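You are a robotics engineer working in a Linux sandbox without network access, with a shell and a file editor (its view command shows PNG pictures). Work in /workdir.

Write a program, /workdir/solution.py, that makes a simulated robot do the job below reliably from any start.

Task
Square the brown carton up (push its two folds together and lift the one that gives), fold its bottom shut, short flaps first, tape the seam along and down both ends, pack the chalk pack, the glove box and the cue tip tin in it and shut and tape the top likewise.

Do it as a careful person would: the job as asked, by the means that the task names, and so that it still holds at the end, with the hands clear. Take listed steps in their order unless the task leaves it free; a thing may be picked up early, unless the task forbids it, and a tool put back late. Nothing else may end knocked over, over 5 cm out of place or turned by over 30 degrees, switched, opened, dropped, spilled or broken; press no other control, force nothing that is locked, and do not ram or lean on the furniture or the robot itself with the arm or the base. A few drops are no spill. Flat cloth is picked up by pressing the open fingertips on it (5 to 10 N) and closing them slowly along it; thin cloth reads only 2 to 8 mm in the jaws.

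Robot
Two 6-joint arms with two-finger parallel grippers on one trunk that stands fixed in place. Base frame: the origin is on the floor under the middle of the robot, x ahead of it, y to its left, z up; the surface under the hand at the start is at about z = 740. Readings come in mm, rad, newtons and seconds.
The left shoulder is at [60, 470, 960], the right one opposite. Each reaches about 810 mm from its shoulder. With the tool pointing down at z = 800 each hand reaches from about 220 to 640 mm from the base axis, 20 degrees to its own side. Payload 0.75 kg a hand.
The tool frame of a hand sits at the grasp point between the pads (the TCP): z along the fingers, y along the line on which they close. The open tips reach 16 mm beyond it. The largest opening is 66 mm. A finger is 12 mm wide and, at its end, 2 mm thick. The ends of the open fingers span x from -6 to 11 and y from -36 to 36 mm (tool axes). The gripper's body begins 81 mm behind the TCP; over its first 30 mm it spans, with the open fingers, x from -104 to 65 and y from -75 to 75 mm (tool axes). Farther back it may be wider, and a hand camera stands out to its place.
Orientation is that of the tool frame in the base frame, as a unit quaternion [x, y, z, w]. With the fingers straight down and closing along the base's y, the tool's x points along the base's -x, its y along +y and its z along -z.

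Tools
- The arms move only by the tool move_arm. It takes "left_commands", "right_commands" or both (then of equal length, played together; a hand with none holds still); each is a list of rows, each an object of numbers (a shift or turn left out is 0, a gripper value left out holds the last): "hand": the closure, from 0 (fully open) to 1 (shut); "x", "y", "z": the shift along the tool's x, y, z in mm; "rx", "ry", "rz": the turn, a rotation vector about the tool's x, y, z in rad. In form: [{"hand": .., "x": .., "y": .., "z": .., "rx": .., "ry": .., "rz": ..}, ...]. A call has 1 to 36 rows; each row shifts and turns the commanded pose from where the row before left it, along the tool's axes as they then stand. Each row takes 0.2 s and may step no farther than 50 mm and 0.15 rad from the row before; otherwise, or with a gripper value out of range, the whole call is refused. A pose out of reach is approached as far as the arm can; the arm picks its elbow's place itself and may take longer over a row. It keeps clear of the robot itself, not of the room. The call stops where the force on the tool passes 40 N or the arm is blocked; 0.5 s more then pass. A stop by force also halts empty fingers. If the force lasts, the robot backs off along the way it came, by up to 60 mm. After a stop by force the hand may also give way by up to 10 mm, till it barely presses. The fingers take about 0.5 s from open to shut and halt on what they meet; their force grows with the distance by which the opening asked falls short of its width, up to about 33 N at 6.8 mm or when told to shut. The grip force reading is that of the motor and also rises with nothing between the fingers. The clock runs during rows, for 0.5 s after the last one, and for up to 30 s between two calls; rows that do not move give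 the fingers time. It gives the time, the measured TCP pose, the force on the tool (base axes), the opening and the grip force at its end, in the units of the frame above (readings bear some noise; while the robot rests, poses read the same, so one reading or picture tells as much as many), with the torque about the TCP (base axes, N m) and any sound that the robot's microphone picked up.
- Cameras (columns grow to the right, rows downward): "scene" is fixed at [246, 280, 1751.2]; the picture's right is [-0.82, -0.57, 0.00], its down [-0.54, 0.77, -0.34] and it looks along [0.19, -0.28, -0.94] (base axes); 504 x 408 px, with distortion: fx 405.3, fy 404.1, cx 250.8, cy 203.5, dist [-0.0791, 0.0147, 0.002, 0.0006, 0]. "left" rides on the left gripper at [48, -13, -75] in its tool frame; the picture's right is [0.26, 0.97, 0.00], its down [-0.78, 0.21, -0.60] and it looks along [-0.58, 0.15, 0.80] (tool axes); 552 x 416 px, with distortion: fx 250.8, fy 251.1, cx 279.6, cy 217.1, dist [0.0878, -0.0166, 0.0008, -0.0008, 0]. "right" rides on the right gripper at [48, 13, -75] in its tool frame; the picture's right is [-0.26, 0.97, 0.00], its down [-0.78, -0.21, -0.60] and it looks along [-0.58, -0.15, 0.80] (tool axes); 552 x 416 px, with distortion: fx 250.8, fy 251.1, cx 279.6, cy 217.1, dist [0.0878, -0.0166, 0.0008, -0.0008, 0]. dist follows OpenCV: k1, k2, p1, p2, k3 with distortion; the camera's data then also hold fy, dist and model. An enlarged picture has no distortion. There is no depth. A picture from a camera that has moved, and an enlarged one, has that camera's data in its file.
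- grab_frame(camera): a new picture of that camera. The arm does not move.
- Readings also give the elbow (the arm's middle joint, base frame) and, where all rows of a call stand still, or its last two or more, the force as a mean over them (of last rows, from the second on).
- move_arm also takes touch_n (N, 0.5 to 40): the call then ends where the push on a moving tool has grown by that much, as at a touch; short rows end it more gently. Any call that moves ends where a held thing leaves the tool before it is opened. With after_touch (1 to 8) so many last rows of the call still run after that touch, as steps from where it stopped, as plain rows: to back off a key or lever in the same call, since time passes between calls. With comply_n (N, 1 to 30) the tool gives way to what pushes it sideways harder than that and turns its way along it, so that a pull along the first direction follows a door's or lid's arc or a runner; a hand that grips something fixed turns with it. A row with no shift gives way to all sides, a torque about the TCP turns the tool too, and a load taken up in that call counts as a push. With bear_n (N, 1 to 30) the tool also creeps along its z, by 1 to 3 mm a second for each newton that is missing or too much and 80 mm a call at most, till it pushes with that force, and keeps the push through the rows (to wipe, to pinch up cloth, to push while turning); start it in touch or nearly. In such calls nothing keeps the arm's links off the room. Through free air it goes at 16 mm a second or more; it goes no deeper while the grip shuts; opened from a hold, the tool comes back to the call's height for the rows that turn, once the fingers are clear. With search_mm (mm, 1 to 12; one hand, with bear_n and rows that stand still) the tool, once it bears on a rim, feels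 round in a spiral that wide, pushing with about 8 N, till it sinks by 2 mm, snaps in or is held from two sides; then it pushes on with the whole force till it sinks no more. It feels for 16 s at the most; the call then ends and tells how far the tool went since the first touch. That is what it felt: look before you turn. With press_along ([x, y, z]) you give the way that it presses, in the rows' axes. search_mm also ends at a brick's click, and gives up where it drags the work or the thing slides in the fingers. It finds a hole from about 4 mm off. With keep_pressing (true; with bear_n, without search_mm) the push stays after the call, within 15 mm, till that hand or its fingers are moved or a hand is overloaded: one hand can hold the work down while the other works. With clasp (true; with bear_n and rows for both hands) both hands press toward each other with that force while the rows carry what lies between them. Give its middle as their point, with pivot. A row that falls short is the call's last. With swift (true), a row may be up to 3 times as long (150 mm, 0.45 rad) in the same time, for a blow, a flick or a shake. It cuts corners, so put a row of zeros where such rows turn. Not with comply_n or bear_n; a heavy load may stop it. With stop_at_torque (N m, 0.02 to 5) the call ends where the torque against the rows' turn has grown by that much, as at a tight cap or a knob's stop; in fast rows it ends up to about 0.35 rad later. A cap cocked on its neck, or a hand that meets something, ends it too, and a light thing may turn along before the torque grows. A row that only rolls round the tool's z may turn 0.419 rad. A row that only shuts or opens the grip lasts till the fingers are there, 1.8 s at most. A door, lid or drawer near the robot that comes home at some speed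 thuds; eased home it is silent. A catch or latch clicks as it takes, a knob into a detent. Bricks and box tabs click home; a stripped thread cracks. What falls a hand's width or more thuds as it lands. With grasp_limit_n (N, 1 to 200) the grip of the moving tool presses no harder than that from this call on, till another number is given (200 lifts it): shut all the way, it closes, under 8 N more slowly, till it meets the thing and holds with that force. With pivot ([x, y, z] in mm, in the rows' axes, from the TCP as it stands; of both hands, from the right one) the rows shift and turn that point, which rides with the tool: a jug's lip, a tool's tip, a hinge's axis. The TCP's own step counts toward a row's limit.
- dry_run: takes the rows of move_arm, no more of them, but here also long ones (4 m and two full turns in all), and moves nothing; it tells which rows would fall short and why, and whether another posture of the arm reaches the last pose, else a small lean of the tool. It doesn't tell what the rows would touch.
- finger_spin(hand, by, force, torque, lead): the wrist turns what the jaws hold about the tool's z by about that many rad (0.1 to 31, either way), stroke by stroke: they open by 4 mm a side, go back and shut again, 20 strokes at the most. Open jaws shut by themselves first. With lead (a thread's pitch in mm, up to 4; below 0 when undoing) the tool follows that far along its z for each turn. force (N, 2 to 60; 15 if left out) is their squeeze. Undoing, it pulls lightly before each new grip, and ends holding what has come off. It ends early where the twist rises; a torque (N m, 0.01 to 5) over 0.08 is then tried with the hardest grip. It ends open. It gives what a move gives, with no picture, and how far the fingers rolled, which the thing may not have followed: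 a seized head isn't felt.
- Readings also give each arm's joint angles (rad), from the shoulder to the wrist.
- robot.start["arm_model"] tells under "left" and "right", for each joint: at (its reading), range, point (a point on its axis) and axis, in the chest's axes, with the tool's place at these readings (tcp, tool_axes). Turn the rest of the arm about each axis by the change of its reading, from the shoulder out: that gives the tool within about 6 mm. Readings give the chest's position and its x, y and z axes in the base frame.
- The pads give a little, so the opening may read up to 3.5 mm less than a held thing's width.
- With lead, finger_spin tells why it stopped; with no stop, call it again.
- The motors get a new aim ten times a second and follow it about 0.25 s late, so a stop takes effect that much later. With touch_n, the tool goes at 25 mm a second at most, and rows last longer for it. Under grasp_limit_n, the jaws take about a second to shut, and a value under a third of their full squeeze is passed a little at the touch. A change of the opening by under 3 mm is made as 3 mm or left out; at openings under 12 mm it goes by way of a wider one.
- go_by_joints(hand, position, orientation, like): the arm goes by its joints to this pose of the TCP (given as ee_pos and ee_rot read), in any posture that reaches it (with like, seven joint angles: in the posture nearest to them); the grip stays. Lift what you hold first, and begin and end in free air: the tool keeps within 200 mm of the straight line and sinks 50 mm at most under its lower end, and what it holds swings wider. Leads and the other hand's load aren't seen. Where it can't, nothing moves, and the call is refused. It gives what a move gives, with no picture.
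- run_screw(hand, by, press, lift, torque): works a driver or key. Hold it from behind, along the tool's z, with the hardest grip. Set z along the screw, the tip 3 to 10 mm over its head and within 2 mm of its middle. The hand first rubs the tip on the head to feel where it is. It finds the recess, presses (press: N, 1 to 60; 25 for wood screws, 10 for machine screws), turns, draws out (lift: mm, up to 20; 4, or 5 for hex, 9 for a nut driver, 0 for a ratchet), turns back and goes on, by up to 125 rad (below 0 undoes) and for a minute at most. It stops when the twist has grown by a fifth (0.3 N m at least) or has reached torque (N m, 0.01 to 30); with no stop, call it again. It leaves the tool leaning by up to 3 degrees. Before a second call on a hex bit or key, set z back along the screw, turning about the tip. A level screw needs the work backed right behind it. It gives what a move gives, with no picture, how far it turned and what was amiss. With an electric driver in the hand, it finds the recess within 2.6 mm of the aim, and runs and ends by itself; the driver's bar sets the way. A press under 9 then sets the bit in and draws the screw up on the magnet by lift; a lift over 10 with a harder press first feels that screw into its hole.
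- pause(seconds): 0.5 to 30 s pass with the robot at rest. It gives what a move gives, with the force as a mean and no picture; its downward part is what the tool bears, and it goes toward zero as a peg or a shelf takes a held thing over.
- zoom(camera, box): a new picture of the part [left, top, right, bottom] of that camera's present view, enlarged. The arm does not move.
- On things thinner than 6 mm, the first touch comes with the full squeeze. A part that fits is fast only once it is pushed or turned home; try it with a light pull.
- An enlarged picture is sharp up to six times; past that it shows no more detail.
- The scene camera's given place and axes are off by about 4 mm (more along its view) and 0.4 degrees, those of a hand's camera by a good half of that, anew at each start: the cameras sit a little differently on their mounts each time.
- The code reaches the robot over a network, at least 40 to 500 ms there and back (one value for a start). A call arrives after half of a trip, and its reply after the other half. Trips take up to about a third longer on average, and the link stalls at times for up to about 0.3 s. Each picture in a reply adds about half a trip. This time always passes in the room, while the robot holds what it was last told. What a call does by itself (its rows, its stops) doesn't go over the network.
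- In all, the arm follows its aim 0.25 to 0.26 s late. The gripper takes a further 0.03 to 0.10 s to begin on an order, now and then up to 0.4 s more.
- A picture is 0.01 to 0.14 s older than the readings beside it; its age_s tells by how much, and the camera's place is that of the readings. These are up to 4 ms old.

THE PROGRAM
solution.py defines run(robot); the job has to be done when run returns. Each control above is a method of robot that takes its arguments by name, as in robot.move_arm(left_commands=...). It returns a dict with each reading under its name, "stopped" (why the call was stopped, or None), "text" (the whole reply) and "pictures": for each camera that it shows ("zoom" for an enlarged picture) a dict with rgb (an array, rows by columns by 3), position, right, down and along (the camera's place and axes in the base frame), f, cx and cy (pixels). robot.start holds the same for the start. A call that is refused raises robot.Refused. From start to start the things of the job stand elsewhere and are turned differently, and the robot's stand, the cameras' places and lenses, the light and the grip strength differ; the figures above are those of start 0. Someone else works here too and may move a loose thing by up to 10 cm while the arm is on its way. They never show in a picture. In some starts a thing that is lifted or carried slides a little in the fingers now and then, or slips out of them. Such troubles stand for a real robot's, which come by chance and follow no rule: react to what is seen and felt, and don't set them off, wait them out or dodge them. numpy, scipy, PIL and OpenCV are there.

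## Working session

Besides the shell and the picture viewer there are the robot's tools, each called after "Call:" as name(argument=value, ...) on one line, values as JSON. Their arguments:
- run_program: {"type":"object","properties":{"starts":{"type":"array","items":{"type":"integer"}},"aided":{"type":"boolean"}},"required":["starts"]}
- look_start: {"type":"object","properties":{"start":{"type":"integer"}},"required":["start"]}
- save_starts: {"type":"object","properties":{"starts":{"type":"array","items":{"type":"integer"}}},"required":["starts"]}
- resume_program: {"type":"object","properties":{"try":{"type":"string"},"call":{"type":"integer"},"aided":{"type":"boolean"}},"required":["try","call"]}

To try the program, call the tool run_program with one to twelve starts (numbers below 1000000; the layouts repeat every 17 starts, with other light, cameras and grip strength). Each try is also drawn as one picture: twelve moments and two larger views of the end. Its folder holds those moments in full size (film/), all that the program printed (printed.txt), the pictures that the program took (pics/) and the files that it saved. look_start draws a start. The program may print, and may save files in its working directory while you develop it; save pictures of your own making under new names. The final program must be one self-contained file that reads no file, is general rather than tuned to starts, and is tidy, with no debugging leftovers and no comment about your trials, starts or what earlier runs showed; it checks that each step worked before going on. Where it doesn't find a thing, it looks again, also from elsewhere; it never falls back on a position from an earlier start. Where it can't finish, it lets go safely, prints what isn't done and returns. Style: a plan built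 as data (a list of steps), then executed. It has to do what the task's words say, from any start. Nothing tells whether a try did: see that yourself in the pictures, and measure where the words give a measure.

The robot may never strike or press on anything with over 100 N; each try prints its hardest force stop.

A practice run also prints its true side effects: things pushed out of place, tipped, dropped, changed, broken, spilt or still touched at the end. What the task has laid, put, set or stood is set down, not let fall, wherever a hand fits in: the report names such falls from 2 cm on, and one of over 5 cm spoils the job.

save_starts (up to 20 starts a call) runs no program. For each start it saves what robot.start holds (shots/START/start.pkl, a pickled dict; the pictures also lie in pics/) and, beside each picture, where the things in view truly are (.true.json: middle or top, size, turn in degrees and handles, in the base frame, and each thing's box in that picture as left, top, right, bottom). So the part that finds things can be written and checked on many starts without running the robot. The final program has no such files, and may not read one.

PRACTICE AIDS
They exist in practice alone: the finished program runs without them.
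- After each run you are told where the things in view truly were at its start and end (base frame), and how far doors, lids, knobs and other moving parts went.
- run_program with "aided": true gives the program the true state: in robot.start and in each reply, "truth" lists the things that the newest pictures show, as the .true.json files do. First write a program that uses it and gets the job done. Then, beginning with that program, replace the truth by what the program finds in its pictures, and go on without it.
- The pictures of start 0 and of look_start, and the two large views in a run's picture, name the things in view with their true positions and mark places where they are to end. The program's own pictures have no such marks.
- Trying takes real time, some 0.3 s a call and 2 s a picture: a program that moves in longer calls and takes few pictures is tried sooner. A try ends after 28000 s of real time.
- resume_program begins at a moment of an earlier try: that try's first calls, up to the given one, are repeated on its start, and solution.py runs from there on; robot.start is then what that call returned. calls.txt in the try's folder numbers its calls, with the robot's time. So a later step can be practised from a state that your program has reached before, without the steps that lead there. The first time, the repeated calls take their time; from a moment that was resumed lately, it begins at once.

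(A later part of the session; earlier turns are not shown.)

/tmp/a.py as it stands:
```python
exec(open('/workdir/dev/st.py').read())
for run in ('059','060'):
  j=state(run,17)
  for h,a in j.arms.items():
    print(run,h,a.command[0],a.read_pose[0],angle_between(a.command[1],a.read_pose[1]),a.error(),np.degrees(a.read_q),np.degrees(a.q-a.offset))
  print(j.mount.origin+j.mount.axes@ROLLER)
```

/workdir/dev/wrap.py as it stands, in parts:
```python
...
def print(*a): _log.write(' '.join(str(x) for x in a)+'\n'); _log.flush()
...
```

```bash
cd /workdir && cat src/p1_base.py
```

```text
"""Square up a flat carton, fold and tape its bottom, pack three things, fold and tape its top.

Lengths are in mm, forces in N, joint angles in rad and all other angles in degrees.
"""
from collections import namedtuple
from dataclasses import dataclass, field, replace
from functools import lru_cache

import cv2
import numpy as np
from scipy.spatial.transform import Rotation

X, Y, Z = np.eye(3)
ZERO = np.zeros(3)
SIDE = {"left": 1, "right": -1}
TABLE = 740.0


class Setback(Exception):
    """A step did not go as it should."""


# ---------------------------------------------------------------- geometry

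def cos(degrees):
    return np.cos(np.radians(degrees))


def sin(degrees):
    return np.sin(np.radians(degrees))


def norm(v):
    return float(np.linalg.norm(v))


def unit(v):
    return np.asarray(v, float) / norm(v)


def cross(a, b):
    return np.array([a[1] * b[2] - a[2] * b[1], a[2] * b[0] - a[0] * b[2], a[0] * b[1] - a[1] * b[0]])


def heading(degrees):
    return np.array([cos(degrees), sin(degrees), 0.0])


def wrap(degrees, period=360):
    return (degrees + period / 2) % period - period / 2


def turn(vector):
    """The rotation by a rotation vector given in degrees."""
    return cv2.Rodrigues(np.radians(np.asarray(vector, float)))[0]


def angle_between(A, B):
    return np.degrees(np.arccos(np.clip((np.trace(A.T @ B) - 1) / 2, -1, 1)))


def frame(z, x):
    """The axes with the given z whose x is as near to the given one as can be."""
    z = unit(z)
    y = unit(cross(z, x))
    return np.column_stack([cross(y, z), y, z])


def leaning(towards, degrees):
    """The direction of fingers that point down and lean their tips that far towards a side."""
    return towards * sin(degrees) - Z * cos(degrees)


# ---------------------------------------------------------------- kinematics

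UPPER_ARM, FOREARM, HAND = np.array([59.55, 0.0, 300.0]), 300.0, 199.7
JOINT_LOW = np.radians([-175, -104, 22, -175, 6, -175])
JOINT_HIGH = np.radians([175, 70, 178, 175, 126, 175])
JOINT_STIFFNESS = np.array([80.0, 450, 350, 60, 90, 15])
JOINT_FRICTION = np.array([0.004, 0.0095, 0.009, 0.004, 0.004, 0.007])
JOINT_SAG = np.array([0, 0.002, 0.002, 0, 0, 0])


def shoulder(hand):
    return np.array([60.0, 470.0 * SIDE[hand], 960.0])


def about_y(a):
    c, s = np.cos(a), np.sin(a)
    return np.array([[c, 0, s], [0, 1, 0], [-s, 0, c]])


def about_z(a):
    c, s = np.cos(a), np.sin(a)
    return np.array([[c, -s, 0], [s, c, 0], [0, 0, 1]])


def chain(hand, q):
    """The tool's place and axes, and a point on each joint's axis with that axis."""
    waist = about_z(q[0])
    forearm = waist @ about_y(q[1] + q[2])
    rolled = forearm @ about_z(q[3])
    R = rolled @ about_y(q[4]) @ about_z(q[5])
    base = shoulder(hand)
    elbow = base + waist @ about_y(q[1]) @ UPPER_ARM
    wrist = elbow + FOREARM * forearm[:, 2]
    axes = [Z, waist[:, 1], waist[:, 1], forearm[:, 2], rolled[:, 1], R[:, 2]]
    return wrist + HAND * R[:, 2], R, [base, base, elbow, wrist, wrist, wrist], axes


def forward(hand, q):
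    return chain(hand, q)[:2]


def inverse(hand, p, R):
    """The joint angles for a tool pose; out of reach, the elbow leaves its range."""
    d = p - HAND * R[:, 2] - shoulder(hand)
    upper, crook = norm(UPPER_ARM), np.arctan2(UPPER_ARM[0], UPPER_ARM[2])
    bend = np.arccos(np.clip((d @ d - upper ** 2 - FOREARM ** 2) / (2 * upper * FOREARM), -1, 1))
    inner = np.arctan2(FOREARM * np.sin(bend), upper + FOREARM * np.cos(bend))
    arm = [np.arctan2(d[1], d[0]), np.arctan2(norm(d[:2]), d[2]) - inner - crook, bend + crook]
    M = (about_z(arm[0]) @ about_y(arm[1] + arm[2])).T @ R
    return np.array(arm + [np.arctan2(M[1, 2], M[0, 2]), np.arccos(np.clip(M[2, 2], -1, 1)), np.arctan2(M[2, 1], -M[2, 0])])


def joint_margin(q):
    return np.degrees(min((q - JOINT_LOW).min(), (JOINT_HIGH - q).min()))


@dataclass
class Aim:
    """Where the tool's point `at` is to be, the tool's axes, its push there and its closure."""
    p: np.ndarray
    R: np.ndarray
    push: np.ndarray = field(default_factory=ZERO.copy)
    grip: float = None
    at: np.ndarray = field(default_factory=ZERO.copy)

    @property
    def tcp(self):
        return self.p - self.R @ self.at

    def but(self, shift=ZERO, **changes):
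        return replace(self, p=self.p + shift, **changes)

    def towards(self, other, t):
        p = self.tcp + self.R @ other.at
        R = self.R @ Rotation.from_rotvec(Rotation.from_matrix(self.R.T @ other.R).as_rotvec() * t).as_matrix()
        return Aim(p + (other.p - p) * t, R, self.push + (other.push - self.push) * t, other.grip, other.at)

    def rows_to(self, other, step):
        span = max(norm(other.tcp - self.tcp) / step, angle_between(self.R, other.R) / 7,
                   norm(other.push - self.push) / 3, 1)
        return int(np.ceil(span - 1e-6))


class Arm:
    """One arm: turns true tool poses and pushes into rows for its soft, slightly misread joints."""

    def __init__(self, hand, reading):
        self.hand = hand
        self.offset = np.zeros(6)
        self.lag = np.zeros(6)
        self.weight, self.weight_at = 0.0, ZERO
        self.carried = np.zeros((0, 3))
        self.read(reading)
        self.restart()

    def read(self, reading):
        h = self.hand
        self.read_pose = np.array(reading[h + "_ee_pos"], float), Rotation.from_quat(reading[h + "_ee_rot"]).as_matrix()
        self.read_q = inverse(h, *self.read_pose)
        self.opening = reading[h + "_opening"]

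    def restart(self):
        """Go on from where the arm stands, as the robot does after a stop."""
        self.command = self.read_pose
        self.q = self.read_q + self.offset
        self.aim = Aim(*self.pose())

    def trim(self, offset):
        self.q = self.q + offset - self.offset
        self.aim = Aim(*forward(self.hand, self.q))
        self.offset = offset

    def pose(self):
        return forward(self.hand, self.read_q + self.offset)

    def error(self):
        p, R = self.pose()
        return p + R @ self.aim.at - self.aim.p

    def margin(self, q):
        return joint_margin(q - self.offset)

    def joints_for(self, aim):
        return inverse(self.hand, aim.tcp, aim.R)

    def ease(self, aims):
        """How far, in degrees, a path keeps from the joints' limits and from jumps of the wrist."""
        q = self.joints_for(aims[0])
        worst = self.margin(q)
        for a, b in zip(aims, aims[1:]):
            n = a.rows_to(b, 40)
            for k in range(1, n + 1):
                if worst < 0:
                    return worst
                last, q = q, self.joints_for(a.towards(b, k / n))
                worst = min(worst, self.margin(q), 45 - np.degrees(np.abs(q - last).max()))
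        return worst

    def row(self, aim):
        q = self.joints_for(aim)
        if self.margin(q) < -3 or np.abs(q - self.q).max() > 0.8:
            raise Setback(f"the {self.hand} arm cannot reach {np.round(aim.tcp)}")
        self.lag = np.clip(self.lag + (q - self.q) / 0.003, -1, 1)
        self.q, self.aim = q, aim
        p, R, points, axes = chain(self.hand, q)
        torque = np.array([axis @ (cross(aim.p - point, aim.push) + cross(p + R @ self.weight_at - point, Z * self.weight))
                           for point, axis in zip(points, axes)]) / 1000
        p, R = forward(self.hand, q - self.offset - JOINT_SAG + JOINT_FRICTION * self.lag + torque / JOINT_STIFFNESS)
        p0, R0 = self.command
        shift, spin = R0.T @ (p - p0), Rotation.from_matrix(R0.T @ R).as_rotvec()
        shift *= 49.5 / max(49.5, norm(shift))
        spin *= 0.149 / max(0.149, norm(spin))
        self.command = p0 + R0 @ shift, R0 @ Rotation.from_rotvec(spin).as_matrix()
        row = dict(zip(("x", "y", "z", "rx", "ry", "rz"), map(float, [*shift, *spin])))
        if aim.grip is not None:
            row["hand"] = float(aim.grip)
        return row
```

```bash
cd /workdir && cat src/p3_job.py src/p4_steps.py src/p9_plan.py
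```

```text
# ---------------------------------------------------------------- moving and looking

def mirrored(*points):
    return [(x, s * y, z) for x, y, z in points for s in (1, -1)]


HAND_POINTS = np.array(mirrored((-6, 35, 16), (11, 35, 16), (0, 41, -3), (0, 49, -25), (0, 62, -65), (22, 75, -85),
                                (-22, 75, -85), (-60, 30, -85), (-104, 30, -85), (-104, 30, -130), (65, 30, -72),
                                (0, 35, -200)), float)
LOOKOUTS = {"left": ((265, 235), (345, 300), (225, 170)), "right": ((265, -325), (345, -380), (225, -235))}
WORK_SPOT = np.array([410.0, -50, 820])


def camera_mount(hand):
    """The place and the axes (right, down, along) of a hand's camera in its tool frame."""
    s = SIDE[hand]
    return np.array([48.0, -13 * s, -75]), frame([-0.577, 0.153 * s, 0.802], [0.256 * s, 0.967, 0])


def camera_aim(hand, eye, target, roll):
    """The aim that puts a hand's camera at `eye` with the target in the part of the picture clear of the fingers."""
    place, axes = camera_mount(hand)
    R = frame(target - eye, cross(Z, target - shoulder(hand))) @ turn(Z * roll) @ turn(-X * 17) @ axes.T
    return Aim(eye - R @ place, R, grip=0)


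def gaze(hand, eye, target):
    """An aim within reach that looks at the target from about `eye`."""
    homewards = unit((shoulder(hand) - eye) * [1, 1, 0])
    aims = [camera_aim(hand, eye + homewards * back, target, roll)
            for back in (0, 25, 50, 80) for roll in (0, 25, -25, 50, -50, 75, -75)]
    return max(aims, key=lambda aim: min(joint_margin(inverse(hand, aim.p, aim.R)), 6))


def room_left(points, floor, back=630):
    """How far points keep from the floor height, the leaflet at the back and the robot's platform."""
    x, _, z = points.T
    return min((z - floor).min(), (back + 0.3 * (z - TABLE) - x).min(), np.maximum(x - 200, z - 835).min())


class Job:
    """The robot, its arms and what is known of the things on the table."""

    def __init__(self, robot):
        self.robot = robot
        self.arms = {hand: Arm(hand, robot.start) for hand in SIDE}
        self.trims = {"scene": np.zeros(6), "left": np.zeros(12), "right": np.zeros(12)}
        self.greys = {camera: [] for camera in self.trims}
        self.scene = None
        self.carton = Carton(LYING, np.array([400.0, -60, 0]), 2.0)
        self.things = {}
        self.packed, self.offered = [], set()
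        self.grasp = self.gun_home = self.mount = None
        self.held = {}
        self.sounds = ""

    def take(self, reply):
        if "left_ee_pos" in reply:
            for arm in self.arms.values():
                arm.read(reply)
        self.sounds += f" {reply.get('heard') or ''}"
        return reply

    def wait(self, seconds):
        self.take(self.robot.pause(seconds=seconds))

    def play(self, paths, **options):
        """Runs one aim a row for each hand given; a stop on the way is a setback."""
        n = max(map(len, paths.values()))
        for first in range(0, n, 36):
            try:
                rows = {hand + "_commands": [self.arms[hand].row(path[min(i, len(path) - 1)])
                                             for i in range(first, min(n, first + 36))] for hand, path in paths.items()}
                stopped = self.take(self.robot.move_arm(**rows, **options))["stopped"]
            except (Setback, self.robot.Refused) as trouble:
                stopped = str(trouble)
            if stopped:
                for hand in paths:
                    self.arms[hand].restart()
                raise Setback(f"a move was stopped: {stopped}")

    def move(self, step=35, hold=0, **aims):
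        """Straight moves through the aims of one hand or of both in step; `step` is in mm a row, per leg."""
        aims = {hand: v if isinstance(v, list) else [v] for hand, v in aims.items()}
        steps = step if isinstance(step, tuple) else (step,)
        paths, here = {hand: [] for hand in aims}, {hand: self.arms[hand].aim for hand in aims}
        for leg in range(max(map(len, aims.values()))):
            there = {hand: v[min(leg, len(v) - 1)] for hand, v in aims.items()}
            n = max(here[hand].rows_to(there[hand], steps[min(leg, len(steps) - 1)]) for hand in aims)
            for hand in aims:
                paths[hand] += [here[hand].towards(there[hand], k / n) for k in range(1, n + 1)]
            here = there
        self.play({hand: path + path[-1:] * hold for hand, path in paths.items()})

    def grip(self, hand, closure, rows=4, **options):
        self.play({hand: [self.arms[hand].aim.but(grip=closure)] * rows}, **options)

    def hand_points(self, hand, q):
        p, R = forward(hand, q)
        return p + np.vstack([HAND_POINTS, self.arms[hand].carried]) @ R.T

    def route(self, hand, goal, others):
        """A path by the joints to the goal, raised as far as it takes to keep clear of everything."""
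        arm, carton = self.arms[hand], self.carton.shape()
        start, end = arm.q, arm.joints_for(goal)
        if arm.margin(end) < -3:
            raise Setback(f"the {hand} arm cannot reach {np.round(goal.tcp)}")

        def clearance(q):
            points = self.hand_points(hand, q)
            apart = np.linalg.norm(points[:, None] - others, axis=2).min(initial=999) - 60
            return min(room_left(points, TABLE + 50), carton.distance(points) - 10, apart)

        def raised(q, lift):
            return q - lift * np.array([0, 1, -0.4, 0, 0, 0])

        def fill(stops):
            path = []
            for a, b in zip(stops, stops[1:]):
                poses = [Aim(*forward(hand, a + (b - a) * t)) for t in np.linspace(0, 1, 9)]
                span = max(max(norm(v.p - u.p) / 36, angle_between(u.R, v.R) / 7) for u, v in zip(poses, poses[1:]))
                n = int(np.ceil(max(8 * span, np.abs(b - a).max() / 0.2, 1)))
                path += [a + (b - a) * k / n for k in range(1, n + 1)]
            return path

        enough, best = min(20, clearance(start) - 2, clearance(end) - 2), (-np.inf, [])
        for up, over in ((0, 0), (0, 0.2), (0.2, 0), (0.2, 0.2), (0, 0.45), (0.45, 0), (0.45, 0.45), (0.75, 0.75)):
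            path = fill([start] + [raised(start, up)] * bool(up) + [raised(end, over)] * bool(over) + [end])
            best = max(best, (min(map(clearance, path)), path), key=lambda option: option[0])
            if best[0] >= enough:
                break
        return [Aim(*forward(hand, q), grip=goal.grip) for q in best[1][:-1]] + [goal]

    def travel(self, **goals):
        """Free moves of one hand or both to their goals."""
        still = [self.hand_points(hand, arm.q) for hand, arm in self.arms.items() if hand not in goals]
        others = np.vstack(still + [np.zeros((0, 3))])
        self.play({hand: self.route(hand, goal, others) for hand, goal in goals.items()})

    def free_hands(self):
        return [hand for hand in SIDE if hand not in self.held]

    def look_out(self, target=WORK_SPOT, choice=0):
        height = min(target[2] + 390, 1240)
        goals = {hand: gaze(hand, np.array([*LOOKOUTS[hand][choice], height]), target) for hand in self.free_hands()}
        goals = {hand: goal for hand, goal in goals.items()
                 if np.abs(self.arms[hand].joints_for(goal) - self.arms[hand].q).max() > 0.05}
        if goals:
            self.travel(**goals)

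    def view(self, camera, box=None):
        """A new view from a camera, whole or enlarged."""
        if box is None:
            picture = self.take(self.robot.grab_frame(camera=camera))["pictures"][camera]
            grey = table_grey(picture["rgb"])
            self.greys[camera] += [] if grey is None else [grey]
        else:
            picture = self.take(self.robot.zoom(camera=camera, box=box))["pictures"]["zoom"]
        white = np.median(self.greys[camera] or [np.full(3, 135.0)], 0)
        view = View(camera, picture, white, self.arms[camera].read_q if camera in SIDE else None)
        view.C, view.R = view.corrected(self.trims[camera])
        if camera == "scene" and box is None:
            self.scene = view
        return view

    def views(self, target, radius, hands):
        """Views from the hands as they stand, and from the scene camera enlarged round the target."""
        middle = self.scene.project(target)
        half = radius * self.scene.f / norm(target - self.scene.C) * self.scene.size / self.scene.size[1]
        low, high = np.maximum(middle - half, 0), np.minimum(middle + half, self.scene.size)
        scene = [self.view("scene", [int(v) for v in (*low, *high)])] if (high - low > 20).all() else []
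        return scene + [self.view(hand) for hand in hands]

    def carton_middle(self):
        c = self.carton
        if c.stance == LYING:
            return c.point(0, -75 * cos(c.skew), TABLE + 75 * sin(c.skew))
        return c.point(0, 0, c.crease - 40)

    def glance_at_carton(self):
        """The carton as it shows from where the hands are, or None."""
        return find_carton(self.views(self.carton_middle(), 250, self.free_hands()), self.carton)

    def locate_carton(self):
        for choice in range(3):
            self.look_out(self.carton_middle(), choice)
            found = self.glance_at_carton()
            if found:
                self.carton = found
                return found
        raise Setback("the carton is not to be seen as it should be")

    def approach_carton(self, hovers):
        """Brings the hands to their hovers by the carton and makes sure that it is still there."""
        before = self.carton
        self.travel(**hovers(before))
        found = self.glance_at_carton()
        if found is None or norm(found.pose - before.pose) > 4:
            if norm(self.locate_carton().pose - before.pose) > 8:
                raise Setback("the carton has been moved")
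            self.travel(**hovers(self.carton))
        return self.carton

    def locate(self, names, hand):
        """Finds loose things, looking with one hand from place after place until all are seen."""
        middle = np.array([470.0, 200 if hand == "left" else -460, TABLE])
        missing = list(names)
        for dx, dy, height in ((-120, 0, 380), (-20, 110, 330), (-170, -90, 330), (-80, -70, 300), (-160, 150, 300)):
            eye = middle + [dx, dy * SIDE[hand], height]
            self.travel(**{hand: gaze(hand, eye, middle + [0, dy * SIDE[hand] / 2, 0])})
            views = self.views(middle, 270, [hand])
            for name in list(missing):
                found = find_thing(views, name, self.things.get(name))
                if found is not None:
                    self.things[name] = found
                    missing.remove(name)
            if not missing:
                return
        raise Setback("not to be seen: " + ", ".join(missing))

    def withdraw(self):
        """Takes all pushes off and backs the hands out along their fingers and upwards."""
        for hand, arm in self.arms.items():
            aim = Aim(*arm.pose())
            if aim.p[2] > TABLE + 300:
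                continue
            for back, up in ((50, 70), (0, 90), (80, 20), (30, 20)):
                path = [aim, aim.but(Z * up / 4 - aim.R[:, 2] * back / 2), aim.but(Z * up - aim.R[:, 2] * back)]
                if arm.ease(path) > 0:
                    self.move(12, **{hand: path})
                    break


# ---------------------------------------------------------------- calibration

def survey_postures(job, hand, count, random):
    """Varied, safe postures from which a hand's camera sees the flat carton, in a short order."""
    arm, target, found = job.arms[hand], job.carton_middle(), []
    for _ in range(20000):
        rise = random.uniform(38, 90)
        line = heading(random.uniform(0, 360)) * cos(rise) + Z * sin(rise)
        aim = camera_aim(hand, target + line * random.uniform(260, 400), target, random.uniform(0, 360))
        q = arm.joints_for(aim)
        points = job.hand_points(hand, q)
        if arm.margin(q) > 9 and abs(q[3]) < 2.3 and room_left(points, TABLE + 60) > 30 \
                and (points[:, 1] * SIDE[hand]).min() > -160:
            found.append((q, aim))
            if len(found) == count:
                break
    q = arm.q
    while found:
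        found.sort(key=lambda option: np.abs((option[0] - q) * [2, 2, 2, 1, 1, 0.6]).max())
        q, aim = found.pop(0)
        yield aim


def calibrate(job):
    """Looks at the flat carton from many sides to learn how far joints and cameras are misread."""
    random = np.random.default_rng(len(job.greys["left"]))
    aside = {hand: gaze(hand, np.array([260.0, 520 * s, 1120]), np.array([400, 380 * s, TABLE])) for hand, s in SIDE.items()}
    job.travel(**aside)
    job.view("scene")

    def overview():
        views = [job.view("scene")] + job.views(job.carton_middle(), 300, ())
        found = find_carton(views, job.carton)
        if not found:
            job.look_out()
            found = job.glance_at_carton()
            job.travel(**aside)
        if not found:
            raise Setback("the flat carton is not to be seen")
        return views[-1], found

    scene, job.carton = overview()
    shape = job.carton.shape()
    seen = [(scene, refine([scene], lambda x: job.carton.given(x).shape(), CARD, job.carton.numbers(),
                           (10, 10, 5) + (0.01,) * 5).matches[0])]
    for hand in SIDE:
        own = []
        for aim in survey_postures(job, hand, 18, random):
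            job.travel(**{hand: aim})
            view = job.view(hand)
            match = edges_of(view, shape)
            own += [(view, match)] if match else []
        job.travel(**{hand: aside[hand]})
        if len(own) < 9:
            raise Setback(f"the {hand} camera saw too little of the carton")
        seen += own
    if norm(overview()[1].pose - job.carton.pose) > 3:
        raise Setback("the carton was moved during the survey")
    pose, trims, residual = fit_trims(*zip(*seen), job.carton)
    if residual > 0.45:
        raise Setback("the views of the carton disagree")
    job.carton.pose, job.trims = pose, trims
    for hand, arm in job.arms.items():
        arm.trim(np.radians(trims[hand][6:]))


# ---------------------------------------------------------------- the plan

Step = namedtuple("Step", "title action arguments")

PLAN = [Step(title, action, arguments) for title, action, *arguments in (
    ("learn how the arms and cameras are misread", calibrate),
    ("clear the work area", make_ready, ITEMS),
    ("square the carton up", square),
    ("stand it bottom up", tumble, onto_its_top, Carton(INVERTED, FOLDING_POSE)),
    ("fold the bottom's short flaps", fold_short_flaps, 155),
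    ("fold the bottom's long flaps", fold_long_flaps),
    ("tape the bottom", tape_seam),
    ("put the tape gun back", return_gun),
    ("check the bottom's tape", inspect_tape),
    ("stand it on its bottom", tumble, onto_its_bottom, Carton(UPRIGHT, PACKING_POSE)),
    ("spread the top's long flaps", spread_long_flaps),
    ("pack the chalk pack", pack, CHALK, -30, -30, 0),
    ("pack the glove box", pack, GLOVE, 30, -29, 0),
    ("pack the cue tip tin", pack, TIN, 42, 42, 11),
    ("fold the top's short flaps", fold_short_flaps, 148),
    ("fold the top's long flaps", fold_long_flaps),
    ("tape the top", tape_seam),
    ("put the tape gun back", return_gun),
    ("check the top's tape", inspect_tape),
    ("take the hands clear", Job.look_out),
)]
ATTEMPTS = 4


def succeeds(job, title, action, *arguments):
    try:
        action(job, *arguments)
        return True
    except (Setback, job.robot.Refused, ValueError) as trouble:
        print(f"Setback while trying to {title}: {trouble}")
        return False


def let_go(job):
    """Backs the hands out and lays down whatever they still hold."""
    for title, action in (("back out", Job.withdraw), ("set a thing down", set_down), ("put the tape gun back", return_gun)):
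        any(succeeds(job, title, action) for _ in range(2))


def carry_out(job, step):
    for _ in range(ATTEMPTS):
        if succeeds(job, step.title, step.action, *step.arguments):
            return True
        let_go(job)
    return False


def run(robot):
    job = Job(robot)
    for i, step in enumerate(PLAN):
        if not carry_out(job, step):
            succeeds(job, PLAN[-1].title, PLAN[-1].action)
            print("Not done: " + "; ".join(later.title for later in PLAN[i:]))
            return
    print("The carton is packed and taped.")
```

```bash
cd /workdir && cat src/p5_items.py src/p8_pack.py; cat dev/g2.py dev/x5.py dev/a.py dev/wrap.py
```

```text
# ---------------------------------------------------------------- loose things

ITEMS = (TIN, GLOVE, CHALK)
PACKING_POSE = np.array([400.0, -20, 0])
PACKING_TILT = 28
FLOOR = 2 * BOARD

Grasp = namedtuple("Grasp", "aim way tilt along rise")


def closure_for(opening):
    return max(0.0, 1 - opening / 66)


def body_of(name, pose):
    """A plain box round a loose thing."""
    size = KINDS[name].size
    return on_table(Boxes.of(drum((0, 0, 12), 25.5, 24, 4) if name == TIN else block((0, 0, size[2] / 2), size)), pose)


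def grasp_on(name, pose, way, tilt, along, rise=0):
    """A grasp across a thing, the fingertips leaning along it in the direction `way`, the camera below."""
    ahead, size = heading(way), KINDS[name].size
    p = np.array([pose[0], pose[1], TABLE + max(size[2] - 6, 23) + rise]) + ahead * along
    return Grasp(Aim(p, frame(leaning(ahead, tilt), -ahead), grip=closure_for(size[1] + 16)), way, tilt, along, rise)


def backed(aim, distance):
    return aim.but(-aim.R[:, 2] * distance)


def neighbours(job, name):
    return [body_of(other, job.things[other]) for other in ITEMS if other != name and other not in job.packed]


def gap_to(shapes, name, pose):
    """How far a thing lying there would keep from the shapes."""
    corners = body_of(name, pose).corners().reshape(-1, 3)
    outline = np.vstack([(corners + np.roll(corners, k, 0)) / 2 for k in (0, 2, 4)])
    return min((shape.distance(outline) for shape in shapes), default=np.inf)


def grasp_room(job, name, aim, carton):
    """How freely the left hand gets to a grasp and away: the least of joint margin and clearance."""
    arm = job.arms["left"]
    ease = arm.ease([backed(aim, 100), aim, aim.but(Z * 40), backed(aim.but(Z * 40), 70)])
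    if ease < 0:
        return ease
    points = aim.p + HAND_POINTS @ aim.R.T
    sweep = np.vstack([points, points + Z * 40] + [points - aim.R[:, 2] * d for d in (15, 50, 100)])
    return min([ease, room_left(points[4:], TABLE, max(630, aim.p[0] + 50)), carton.distance(sweep) - 6]
               + [other.distance(sweep) for other in neighbours(job, name)])


def ways_along(name, pose):
    return range(0, 360, 15) if name == TIN else (pose[2], pose[2] + 180)


def packing_grasp(job, name, pose, carton):
    """The grasp by which a thing lying there can go straight into the carton, or None."""
    grasps = [grasp_on(name, pose, way, PACKING_TILT, 0 if name == TIN else 16) for way in ways_along(name, pose)]
    rooms = [min(grasp_room(job, name, g.aim, carton), 12) - abs(wrap(g.way + 50)) / 100 for g in grasps]
    return grasps[int(np.argmax(rooms))] if max(rooms) > 3 else None


def shifting_grasp(job, name, pose, carton):
    """The plainest grasp that reaches a thing, or None."""
    reach = -(KINDS[name].size[0] / 2 - 26)
    grasps = [grasp_on(name, pose, way, tilt, along, rise) for way in ways_along(name, pose)
              for tilt in (0, 10, 20, 30, 40, 50) for along in {0, reach} for rise in (0, 7)]
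    grasps.sort(key=lambda g: abs(g.tilt - 20) / 2 - g.along / 2 + abs(wrap(g.way + 40)) / 20 + 3 * g.rise)
    for least in (5, 1):
        for grasp in grasps:
            if grasp_room(job, name, grasp.aim, carton) > least:
                return grasp
    return None


def holds(job, hand, width):
    return width - 7 < job.arms[hand].opening < width + 4


def close_in(job, name, grasp):
    """Nears a grasp in stages, correcting it by a look each time; None if the thing is no longer there."""
    job.travel(left=backed(grasp.aim, 100))
    for distance in (45, 30):
        pose = job.things[name]
        seen = find_thing(job.views(grasp.aim.p, 130, ["left"]), name, pose)
        if seen is None or norm(wrap(seen - pose, np.array([9999, 9999, 180]))) > 12:
            return None
        job.things[name] = seen
        grasp = grasp_on(name, seen, grasp.way + wrap(seen[2] - pose[2], 180), *grasp[2:])
        job.move(20, left=backed(grasp.aim, distance))
    job.move(8, 1, left=grasp.aim)
    return grasp


def pick_up(job, name, choose):
    """Takes a thing with the left hand; gives the grasp, or None if there is none."""
    arm, width = job.arms["left"], KINDS[name].size[1]
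    for _ in range(5):
        grasp = choose(job, name, job.things[name], job.carton.shape())
        if grasp is None:
            return None
        grasp = close_in(job, name, grasp)
        if grasp:
            job.grip("left", 1, grasp_limit_n=25)
        if grasp and holds(job, "left", width):
            arm.weight = 0.6
            arm.carried = (body_of(name, job.things[name]).corners().reshape(-1, 3) - grasp.aim.p) @ grasp.aim.R
            job.held["left"], job.grasp = name, grasp
            lifted = grasp.aim.but(Z * 40, grip=1)
            job.move((10, 20), left=[lifted, backed(lifted, 70)])
            if holds(job, "left", width):
                return grasp
        release(job, "left", 66)
        job.withdraw()
        job.locate([name], "left")
    raise Setback(f"the {name} could not be taken")


def release(job, hand, opening):
    arm = job.arms[hand]
    job.held.pop(hand, None)
    arm.weight, arm.carried = 0.0, np.zeros((0, 3))
    job.grip(hand, closure_for(opening))


def in_the_way(job, name, pose):
    """Whether a thing lies where the carton is to be squared, turned and packed."""
    corners = body_of(name, pose).corners().reshape(-1, 3)
    near_fold = job.carton.stance == LYING and any(abs(a) < 110 and b < 175 for a, b in map(job.carton.local, corners))
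    return near_fold or ((corners[:, 0] < 600) & (corners[:, 1] < 165)).any()


def open_carton():
    return Carton(UPRIGHT, PACKING_POSE, flaps=(-35, 0, -35, 0)).shape()


def lies_ready(job, name, pose):
    return not in_the_way(job, name, pose) and packing_grasp(job, name, pose, open_carton()) is not None


def free_spot(job, name, grasp):
    """The nearest handy place for a thing held so, and the aim that sets it down there."""
    carton = job.carton.shape()
    spots = [np.array([x, y, way], float) for x in range(310, 531, 30) for y in range(220, 431, 30) for way in (-60, -30, 0, -90)]
    spots.sort(key=lambda s: norm(s[:2] - job.things[name][:2]) + abs(wrap(s[2] - grasp.way)))
    for gap in (45, 25):
        for spot in spots:
            if gap_to(neighbours(job, name) + [carton], name, spot) > gap and lies_ready(job, name, spot):
                aim = grasp_on(name, spot, spot[2], *grasp[2:]).aim.but(grip=1)
                if grasp_room(job, name, aim, carton) > 3:
                    return spot, aim
    raise Setback(f"there is no room to put the {name} aside")


def set_down(job):
    """Sets what the left hand holds down at a handy place."""
    name = job.held.get("left")
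    if name is None:
        return
    spot, aim = free_spot(job, name, job.grasp)
    job.travel(left=backed(aim.but(Z * 40), 70))
    job.move((20, 10, 4), 1, left=[aim.but(Z * 40), aim.but(Z * 10), aim.but(-Z * 3)])
    release(job, "left", KINDS[name].size[1] + 16)
    job.things[name] = spot
    job.move((10, 25), left=[backed(aim.but(grip=None), 35), backed(aim.but(grip=None), 100)])


def hook(job, name):
    """Reaches over a thing that lies crosswise too far off and draws it nearer; False if that is out of reach too."""
    pose = job.things[name]
    middle = np.array([pose[0], pose[1], TABLE + 12])
    outwards = np.degrees(np.arctan2(*(middle - shoulder("left"))[1::-1]))
    way, beyond = heading(outwards), heading(outwards + (name != TIN) * wrap(pose[2] + 90 - outwards, 180))
    for tilt in range(20, 51, 5):
        aim = Aim(middle + beyond * (KINDS[name].size[1] / 2 + 15), frame(leaning(way, tilt), -way), grip=0.75, at=Z * 16)
        path = [backed(aim.but(Z * 50), 60), aim.but(Z * 40), aim, aim.but(-beyond * 95), aim.but(Z * 90 - beyond * 85)]
        if job.arms["left"].ease(path) > 8:
            job.travel(left=path[0])
            seen = find_thing(job.views(middle, 130, ["left"]), name, pose)
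            if seen is not None and norm(seen[:2] - pose[:2]) < 8:
                job.move((20, 6, 8, 20), left=path[1:])
            return True
    return False


def shift_thing(job, name):
    """Brings a thing to a handy place, or at least nearer; False if it is out of reach."""
    if pick_up(job, name, shifting_grasp) is None:
        return hook(job, name)
    set_down(job)
    return True


def make_ready(job, names):
    """Moves things until each of those named lies out of the way and handy to be packed."""
    loose = [name for name in ITEMS if name not in job.packed]
    for _ in range(9):
        job.locate(loose, "left")
        awkward = [name for name in names if not lies_ready(job, name, job.things[name])]
        if not awkward:
            return
        awkward.sort(key=lambda name: (shifting_grasp(job, name, job.things[name], job.carton.shape()) is None,
                                       norm(job.things[name][:2] - shoulder("left")[:2])))
        if not any(shift_thing(job, name) for name in awkward):
            raise Setback("out of reach: " + ", ".join(awkward))
    raise Setback("the things do not come to lie handy")


# ---------------------------------------------------------------- packing

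def stowing(c, grasp, along, rise, roll=0):
    """The aim that holds a thing across the carton, that far along it and that high over its floor."""
    left = c.axes[1]
    return Aim(c.point(along, -36, grasp.aim.p[2] + FLOOR + rise + 25 * sin(roll)),
               turn(-left * roll) @ frame(leaning(-left, grasp.tilt), left))


def backstop(c, gap, push=0.0):
    """The shut right fingers at the near wall, which keep the carton from sliding."""
    ahead = c.axes[0]
    return Aim(c.point(-LENGTH / 2 - BOARD - gap, -19, c.crease - 16), frame(leaning(ahead, 45), -ahead), ahead * push, 1,
               np.array([-6, 0, 16.0]))


def seen_inside(job, names):
    """Which of the things show on the carton's floor from above."""
    c, found = job.carton, set()
    for along, across in ((-15, 60), (-60, 30), (30, 60)):
        job.travel(left=gaze("left", c.point(along, across, c.crease + 190), c.point(0, 0, TABLE)))
        view = job.view("left")
        for name in names:
            kind = KINDS[name]
            spots = view.blobs(kind.colour, TABLE + FLOOR + kind.size[2], 0.25 * kind.size[1] ** 2)
            if any((np.abs(c.local(p)) < [LENGTH / 2 - 8, WIDTH / 2 - 8]).all() for p in spots):
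                found.add(name)
        if found == set(names):
            break
    return found


def pack(job, name, entry, place, roll):
    """Lowers a thing in at one spot along the carton, slides it to its place, nudging others aside, and sets it down."""
    swing(job, PACKING_POSE, 25)
    job.carton = facing(job.carton, X)
    if name in job.offered and seen_inside(job, [name]):
        job.packed.append(name)
        return
    make_ready(job, [name])
    grasp = pick_up(job, name, packing_grasp)
    if grasp is None:
        raise Setback(f"the {name} cannot be grasped where it lies")
    job.offered.add(name)
    c = job.approach_carton(lambda c: {"left": stowing(c, grasp, 0, 190)})
    if place < entry:
        job.travel(right=backed(backstop(c, 20), 50))
        job.move((20, 6), right=[backstop(c, 20), backstop(c, 1)])
    if not holds(job, "left", KINDS[name].size[1]):
        raise Setback(f"the {name} has slipped out of the hand")
    try:
        job.move((20, 10, 8), left=[stowing(c, grasp, 0, 65), stowing(c, grasp, entry, 40, roll), stowing(c, grasp, entry, 5, roll)])
        if job.arms["left"].error()[2] > 14:
            raise Setback(f"the {name} does not get down to the floor")
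        if place < entry:
            job.move(5, left=stowing(c, grasp, place, 5).but(push=-c.axes[0] * 2), right=backstop(c, 1, 1.5))
        job.move(3, 1, left=stowing(c, grasp, place, -3, roll))
        release(job, "left", KINDS[name].size[1] + 8)
    finally:
        job.move((8, 12, 25), left=[stowing(c, grasp, place, 40, roll), stowing(c, grasp, 0, 70), stowing(c, grasp, 0, 190)])
    if place < entry:
        job.move(20, right=[backstop(c, 20), backed(backstop(c, 20), 50)])
    missing = set(job.packed + [name]) - seen_inside(job, job.packed + [name])
    if missing:
        raise Setback("not to be seen in the carton: " + ", ".join(missing))
    job.packed.append(name)
_roll2=roll
def roll(job,c,way,holder=None,step=6):
    if holder is not steadier or way is CLEAR_OF_THE_END: return _roll2(job,c,way,holder,step)
    st=step if isinstance(step,tuple) else (step,)
    for i,w in enumerate(way):
        _roll2(job,c,(w,),holder,st[min(i,len(st)-1)]); a=job.arms['right']
        snap('s',c.point(-110,0,c.crease),110); gtruth(''); print('     F',np.array(job.robot.last['right_ft_force']))
RETRY=False
def gtruth(tag):
    j=J[0]; g=T['red tape gun']; p,R=j.arms['right'].pose(); m=j.mount; F=np.diag([-1,-1,1.]) if m.axes[1,1]<0 else np.eye(3)
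    c=F@R.T@(np.array(g['centre'])-p); h=F@R.T@(np.array(g['handles'][0])-p); d=c-h
    dl=np.degrees(np.arctan2(d[2],-d[0]))+1.4; sw=np.degrees(np.arcsin(d[1]/np.linalg.norm(d)))-10.5
    G=np.array([[-cos(dl),0,sin(dl)],[0,1,0],[-sin(dl),0,-cos(dl)]]).T@turn(Z*sw); A=F@m.axes
    print(f'  {tag} gun true droop {dl:.1f} swing {sw:.1f} c',c,'roller',c+G@[142,-51,0],'| model droop',round(np.degrees(np.arctan2(A[2,0],-A[0,0])),1),'c',F@(m.origin+m.axes@[0,0,28.5]),'roller',F@(m.origin+m.axes@ROLLER),'op',j.arms['right'].opening)
_travel=Job.travel
def travel(s,**g):
    _travel(s,**g)
    for h in g:
        a=s.arms[h]; e=norm(a.error()); r=angle_between(a.pose()[1],a.aim.R)
        if e>9 or r>2.5: print(f'  ASTRAY {h} #{NC[0]} {a.error()} {r:.1f}',np.degrees(a.read_q).round())
Job.travel=travel
_mg=measure_gun
def measure_gun(job):
    try: _mg(job)
    finally: print('  mount droop',round(job.mount.droop),fs(),'op',job.arms['right'].opening)
_roll=roll
def roll(job,c,way,holder=None,step=6):
    _roll(job,c,way,holder,step); print('  roll',way[-1][:3],job.arms['right'].error(),job.arms['left'].error(),job.arms['right'].opening)
RETRY=True; ATTEMPTS=2

# ======================= dev wrapper
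import pickle, base64, io, time, zlib, traceback
np.set_printoptions(precision=1, suppress=True, linewidth=220)
_log=open('log.txt','a'); T={}; J=[None]; NC=[0]
def print(*a): _log.write(' '.join(str(x) for x in a)+'\n'); _log.flush()
class Proxy:
    def __init__(s,r): s._r=r; s.start=r.start; s.Refused=r.Refused; s.t=r.start.get('clock',0); s.last=r.start
    def __getattr__(s,n):
        f=getattr(s._r,n)
        def g(**k):
            t0=s.t; r=f(**k); NC[0]+=1; s.t=r.get('clock',s.t)
            if 'left_ee_pos' in r: s.last=r
            if r.get('truth'):
                for t in r['truth']: T[t['name']]=dict(t,n=NC[0])
            for key in r:
                if ('sound' in key or 'heard' in key) and r[key]: print('  SOUND',key,s.t,str(r[key])[:100])
            odd=[l for l in r.get('text','').splitlines() if l.strip() and l.split(':')[0] not in r and 'picture' not in l[:30]]
            if odd: open('texts.txt','a').write(f"#{NC[0]} {n} {' | '.join(odd)[:600]}\n")
            if n=='move_arm' and not r.get('stopped') and s.t-t0<0.2*max(len(k.get(h+'_commands',[])) for h in SIDE): print('  SHORT',s.t-t0,r['text'][:900])
            if r.get('stopped'): print('  STOP',s.t,r['stopped'][:250])
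            return r
        return g
class _P(pickle.Pickler):
    def persistent_id(s,o):
        if isinstance(o,Proxy): return 'robot'
        if isinstance(o,View): return 'none'
        if isinstance(o,type) and globals().get(o.__name__) is o: return 'c'+o.__name__
class _U(pickle.Unpickler):
    def persistent_load(s,i): return s.robot if i=='robot' else None if i=='none' else globals()[i[1:]]
def dump(job,i):
    b=io.BytesIO(); _P(b).dump(job); open('states.txt','a').write(f'{i} {NC[0]} {job.robot.t} {base64.b64encode(zlib.compress(b.getvalue())).decode()}\n')
def tstate():
    s=''; c=T.get('brown carton'); n=max([t['n'] for t in T.values()]+[0])
    for k,t in sorted(T.items(),key=lambda v:v[0].split()[::-1]):
        if 'now' in t and t['n']>=n-3 and abs(t['now'])>0.9:
            w=k.split()[2:]; s+=f" {''.join(x[0] if x!='bottom' else 'B' for x in w[:-1])}{'W' if w[-1]=='wall' else ''}={t['now']:.0f}"
    for k in ITEMS:
        t=T.get(k); f=T.get('brown carton')
        if t and f and t['n']>=n-3 and t['centre'][1]<90 and J[0].carton.stance==UPRIGHT:
            s+=f" {k[:2]}{np.r_[J[0].carton.local(np.array(t['centre'])),t['centre'][2]].round()}"
    return s
def tpose(c):
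    n=max([t['n'] for t in T.values()]+[0]); g=lambda k:T[k] if k in T and T[k]['n']>=n-3 else None
    f=g('brown carton')
    if not f: return None
    if c.stance==LYING: return np.array([*f['centre'][:2],c.pose[2]+wrap(f['yaw']+90-c.pose[2],180)])
    yaw=c.pose[2]+wrap(f['yaw']-c.pose[2],180); w=heading(yaw+90); p=np.array(f['centre'],float); p=p+w*76.75*np.sign((c.point(0,0,0)-p)@w)
    return np.array([p[0],p[1],yaw])
def show(tag,hands=SIDE):
    j=J[0]
    for h in hands:
        a=j.arms[h]; print(f"  {tag} t={j.robot.t:.0f} {h[0]} aim{a.aim.p} err{a.error()} re{angle_between(a.pose()[1],a.aim.R):.1f} F{np.array(j.robot.last[h+'_ft_force'])} op{a.opening}")
def snap(tag,target=None,radius=200):
    j=J[0]; j.views(j.carton_middle() if target is None else target,radius,()); t=tpose(j.carton)
    print(f'  {tag} t={j.robot.t:.0f} #{NC[0]}',None if t is None else t,'tilt',T.get('brown carton',{}).get('tilt'),tstate())
_refine=refine; LASTFIT=[None]
def refine(*a,**k): LASTFIT[0]=_refine(*a,**k); return LASTFIT[0]
def fs(): f=LASTFIT[0]; return f'n{f.edges} s{f.share:.2f} d{f.doubt[:3].max():.1f}' if f else ''
_find_carton=find_carton
def find_carton(views,e):
    c=_find_carton(views,e); x=LASTFIT[0].x; t=tpose(e.given(x))
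    print(f'  carton #{NC[0]}',x,fs(),'' if c else 'REJECT','err',None if t is None else x[:3]-t,tstate()); return c
_find_thing=find_thing
def find_thing(views,name,*a,**k):
    LASTFIT[0]=None; x=_find_thing(views,name,*a,**k); t=T.get('red tape gun' if name==GUN else name)
    print(f'  {name} #{NC[0]}',x,fs(),'err',None if x is None or t is None else np.r_[x[:2]-t['centre'][:2],wrap(x[2]-t['yaw'],KINDS[name].period or 1e-6)],'' if x is not None else t and t['centre']); return x
_fit_trims=fit_trims
def fit_trims(views,m,c):
    r=_fit_trims(views,m,c); t=tpose(c); print('  trims',len(views),f'res {r[2]:.2f}','err',None if t is None else r[0]-t,r[1]['left'][6:],r[1]['right'][6:]); return r
import json
_view=Job.view
def view(s,camera,box=None):
    v=_view(s,camera,box); open('views.txt','a').write(json.dumps([NC[0],camera,np.median(s.greys[camera] or [np.full(3,135.)],0).tolist(),None if v.joints is None else v.joints.tolist(),v.C.tolist(),v.R.tolist()])+'\n'); return v
Job.view=view
FIRST,LAST=0,99
def run(robot):
    px=Proxy(robot); first=0
    if robot.start.get('clock',0)>0:
        first,NC[0],_,b=RESUME; u=_U(io.BytesIO(zlib.decompress(base64.b64decode(b)))); u.robot=px; job=u.load(); [job.__dict__.setdefault(k,v) for k,v in Job(px).__dict__.items()]; job.view('scene')
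    else: job=Job(px)
    J[0]=job
    for i,step in list(enumerate(PLAN))[first:LAST+1]:
        dump(job,i); print(f'== {i} {step.title} t={px.t:.0f} #{NC[0]}')
        try: ok=carry_out(job,step) if RETRY else step.action(job,*step.arguments) or True
        except Exception: print(" <".join(f.name for f in traceback.extract_tb(__import__("sys").exc_info()[2])[1:]),"\nEXC",traceback.format_exc().splitlines()[-1]); return
        if not ok: print('GAVE UP'); return
    dump(job,i+1); print(f'== end t={px.t:.0f} #{NC[0]}')
RETRY=False
```

```bash
cd /workdir && ls runs/076_start3/pics | tail -50 | tr '\n' ' '; tail -40 runs/076_start3/log.txt | cut -c1-230; cat tools/mos.py tools/l.sh tools/res.py tools/mk.sh
```

```text
228_right.json 228_right.png 229_scene.json 229_scene.png 230_zoom.json 230_zoom.png 231_left.json 231_left.png 232_right.json 232_right.png 234_zoom.json 234_zoom.png 235_right.json 235_right.png 237_zoom.json 237_zoom.png 238_right.json 238_right.png 246_zoom.json 246_zoom.png 247_left.json 247_left.png 248_right.json 248_right.png 259_zoom.json 259_zoom.png 261_zoom.json 261_zoom.png 263_zoom.json 263_zoom.png 265_zoom.json 265_zoom.png 267_zoom.json 267_zoom.png 269_zoom.json 269_zoom.png 272_zoom.json 272_zoom.png 274_zoom.json 274_zoom.png 276_zoom.json 276_zoom.png 278_zoom.json 278_zoom.png   s t=382 #223 [ 339.3 -113.3   -1. ] tilt 90  bB=90 fB=90 lB=90 rB=90 ft=2 bW=93 lW=87 rW=87
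   gun true droop 69.0 swing 0.0 c [-31.5  19.8  81.6] roller [-82.3 -31.1 214.3] | model droop 68.4 c [-28.4  17.1  81.6] roller [-80.7 -33.9 213.6] op 21.7
     F [ 0.5  0.6 -1.3]
  roll (-118, 11, 49) [-0.4 -3.6 -2.8] [-0.8  0.5  2.2] 21.7
  s t=384 #225 [ 339.3 -113.3   -1. ] tilt 90  bB=90 fB=90 lB=90 rB=90 ft=2 bW=93 lW=87
   gun true droop 69.1 swing -0.3 c [-31.4  19.8  82.7] roller [-81.9 -32.1 215.1] | model droop 68.4 c [-28.4  17.1  81.6] roller [-80.7 -33.9 213.6] op 21.7
     F [ 0.1  0.8 -1.3]
  roll (-131, 5, 53) [ 3.6 -1.4  0.6] [-0.8  0.5  2.2] 21.7
  s t=386 #227 [ 339.3 -113.3   -1. ] tilt 90  bB=90 fB=90 lB=90 rB=90 ft=2 bW=93 lW=87
   gun true droop 69.2 swing 0.1 c [-30.5  20.1  82.3] roller [-80.9 -30.5 215.2] | model droop 68.4 c [-28.4  17.1  81.6] roller [-80.7 -33.9 213.6] op 21.7
     F [-0.3  0.5 -1.6]
  roll (-136, -8, 56) [ 5.1 -2.9  2.5] [-0.8  0.5  2.2] 21.7
  s t=388 #229 [ 339.3 -113.3   -1. ] tilt 90  bB=90 fB=90 lB=90 rB=90 ft=2 bW=93 lW=87
   gun true droop 69.5 swing 0.0 c [-30.1  19.8  82.8] roller [-79.7 -31.1 215.8] | model droop 68.4 c [-28.4  17.1  81.6] roller [-80.7 -33.9 213.6] op 21.7
     F [ 0.2  0.6 -1.9]
  roll (-133, -20, 56) [ 2.2 -1.   0.7] [-0.8  0.6  2.2] 21.7
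  s t=389 #231 [ 339.3 -113.3   -1. ] tilt 90  bB=90 fB=90 lB=90 rB=90 ft=2 bW=93 lW=87
   gun true droop 69.3 swing -0.2 c [-30.4  19.8  82.7] roller [-80.5 -31.6 215.4] | model droop 68.4 c [-28.4  17.1  81.6] roller [-80.7 -33.9 213.6] op 21.7
     F [-0.3  0.1 -2. ]
  SOUND heard 390.2 snap, rip
  roll (-126, -37, 55) [-3.   0.6 -0.9] [-0.5  0.5  2.2] 23.0
  s t=390 #233 [ 340.3 -113.3   -1. ] tilt 90  bB=90 fB=90 lB=90 rB=90 ft=2 bW=93 lW=87
   gun true droop 70.8 swing -6.7 c [-29.1  10.8  85.2] roller [-73.6 -56.4 212.8] | model droop 68.4 c [-28.4  17.1  81.6] roller [-80.7 -33.9 213.6] op 23.0
     F [-12.    0.5   0.2]
  SOUND heard 391.4 rip
  roll (-126, -44, 55) [-2.5  1.1  1.3] [-0.2  0.6  2.2] 23.0
  s t=391 #235 [ 340.3 -113.3   -1. ] tilt 90  bB=90 fB=90 lB=90 rB=90 ft=2 bW=93 lW=87
   gun true droop 70.7 swing -6.3 c [-29.5  10.7  84.9] roller [-74.3 -55.5 212.8] | model droop 68.4 c [-28.4  17.1  81.6] roller [-80.7 -33.9 213.6] op 23.0
     F [-10.7   1.4  -0.1]
  SOUND heard 394.0 snap
  roll (-126, -44, 42) [-3.4  3.1  3.3] [-0.3  0.5  2.1] 23.0
  s t=394 #237 [ 340.3 -113.3   -1. ] tilt 90  bB=90 fB=90 lB=90 rB=90 ft=2 bW=93 lW=88
   gun true droop 70.6 swing -6.5 c [-30.   10.9  85.5] roller [-75.  -55.7 213.2] | model droop 68.4 c [-28.4  17.1  81.6] roller [-80.7 -33.9 213.6] op 23.0
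     F [-10.7  -0.5  -5.4]
  roll (-126, -44, 33) [-7.6  4.9  1.9] [-0.2  0.6  2.1] 23.0
  s t=396 #239 [ 340.3 -113.3   -1. ] tilt 90  bB=90 fB=90 lB=90 rB=90 ft=2 bW=93 lW=88
   gun true droop 70.8 swing -6.3 c [-30.3  11.1  84.3] roller [-75.  -55.1 212.3] | model droop 68.4 c [-28.4  17.1  81.6] roller [-80.7 -33.9 213.6] op 23.0
     F [-11.5  -1.2  -6. ]
  roll (-155, 30, 40) [ 3.  -1.5  1. ] [0.1 0.5 2.1] 22.6
== end t=406 #242
import sys,cv2,numpy as np
out=sys.argv[1]; n=int(sys.argv[2]); fs=sys.argv[3:]
ims=[cv2.imread(f) for f in fs]
h=max(i.shape[0] for i in ims); w=max(i.shape[1] for i in ims)
pad=[]
for f,i in zip(fs,ims):
    c=np.zeros((h,w,3),np.uint8); c[:i.shape[0],:i.shape[1]]=i
    cv2.putText(c,f.split('/')[-1][:-4],(3,14),0,0.5,(0,255,255),1); pad.append(c)
while len(pad)%n: pad.append(np.zeros((h,w,3),np.uint8))
cv2.imwrite(out,np.vstack([np.hstack(pad[i:i+n]) for i in range(0,len(pad),n)]))
cd /workdir; tools/lg.sh "${1:-.}" ${2:-190} | sed -E 's/bB=9. fB=9. lB=(9.|89) rB=(9.|89)//; s/bW=9. lW=8. rW=8.//; s/np.float64//g; s/ +/ /g; s/spread_long_flaps/spread/'
import sys,glob
a=sys.argv[1]; d=glob.glob('/workdir/runs/'+(a.replace('/','_start') if '/' in a else a+'*'))[0]; n=int(sys.argv[2]); m=int(sys.argv[3]) if len(sys.argv)>3 else n
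L=[l.split() for l in open(d+'/states.txt') if int(l.split()[0])==n][-1]
open('/workdir/dev/resume.py','w').write(f'RESUME=({m},{L[1]},{L[2]},{L[3]!r})\n')
print(d,'call',L[1],'t',L[2],[l.strip()[:60] for l in open(d+'/calls.txt') if l.split()[0]==L[1]])
#!/bin/bash
# mk.sh [python lines appended]
cd /workdir; cat src/p*.py dev/wrap.py dev/resume.py > solution.py; for l in "$@"; do if [ -f "$l" ]; then cat "$l"; else echo "$l"; fi >> solution.py; done; python3 -c "import ast;ast.parse(open('solution.py').read())"
```

```bash
cd /workdir && P=runs/076_start3/pics; python3 tools/mos.py /tmp/m.png 3 $P/263_zoom.png $P/265_zoom.png $P/267_zoom.png $P/269_zoom.png $P/272_zoom.png $P/276_zoom.png; python3 -c "
import cv2;print(cv2.imread('/tmp/m.png').shape)"; ls $P | sed -n '1,400p' | grep -E '^27[0-9].*png'
```

```text
(816, 1512, 3)
272_zoom.png
274_zoom.png
276_zoom.png
278_zoom.png
```

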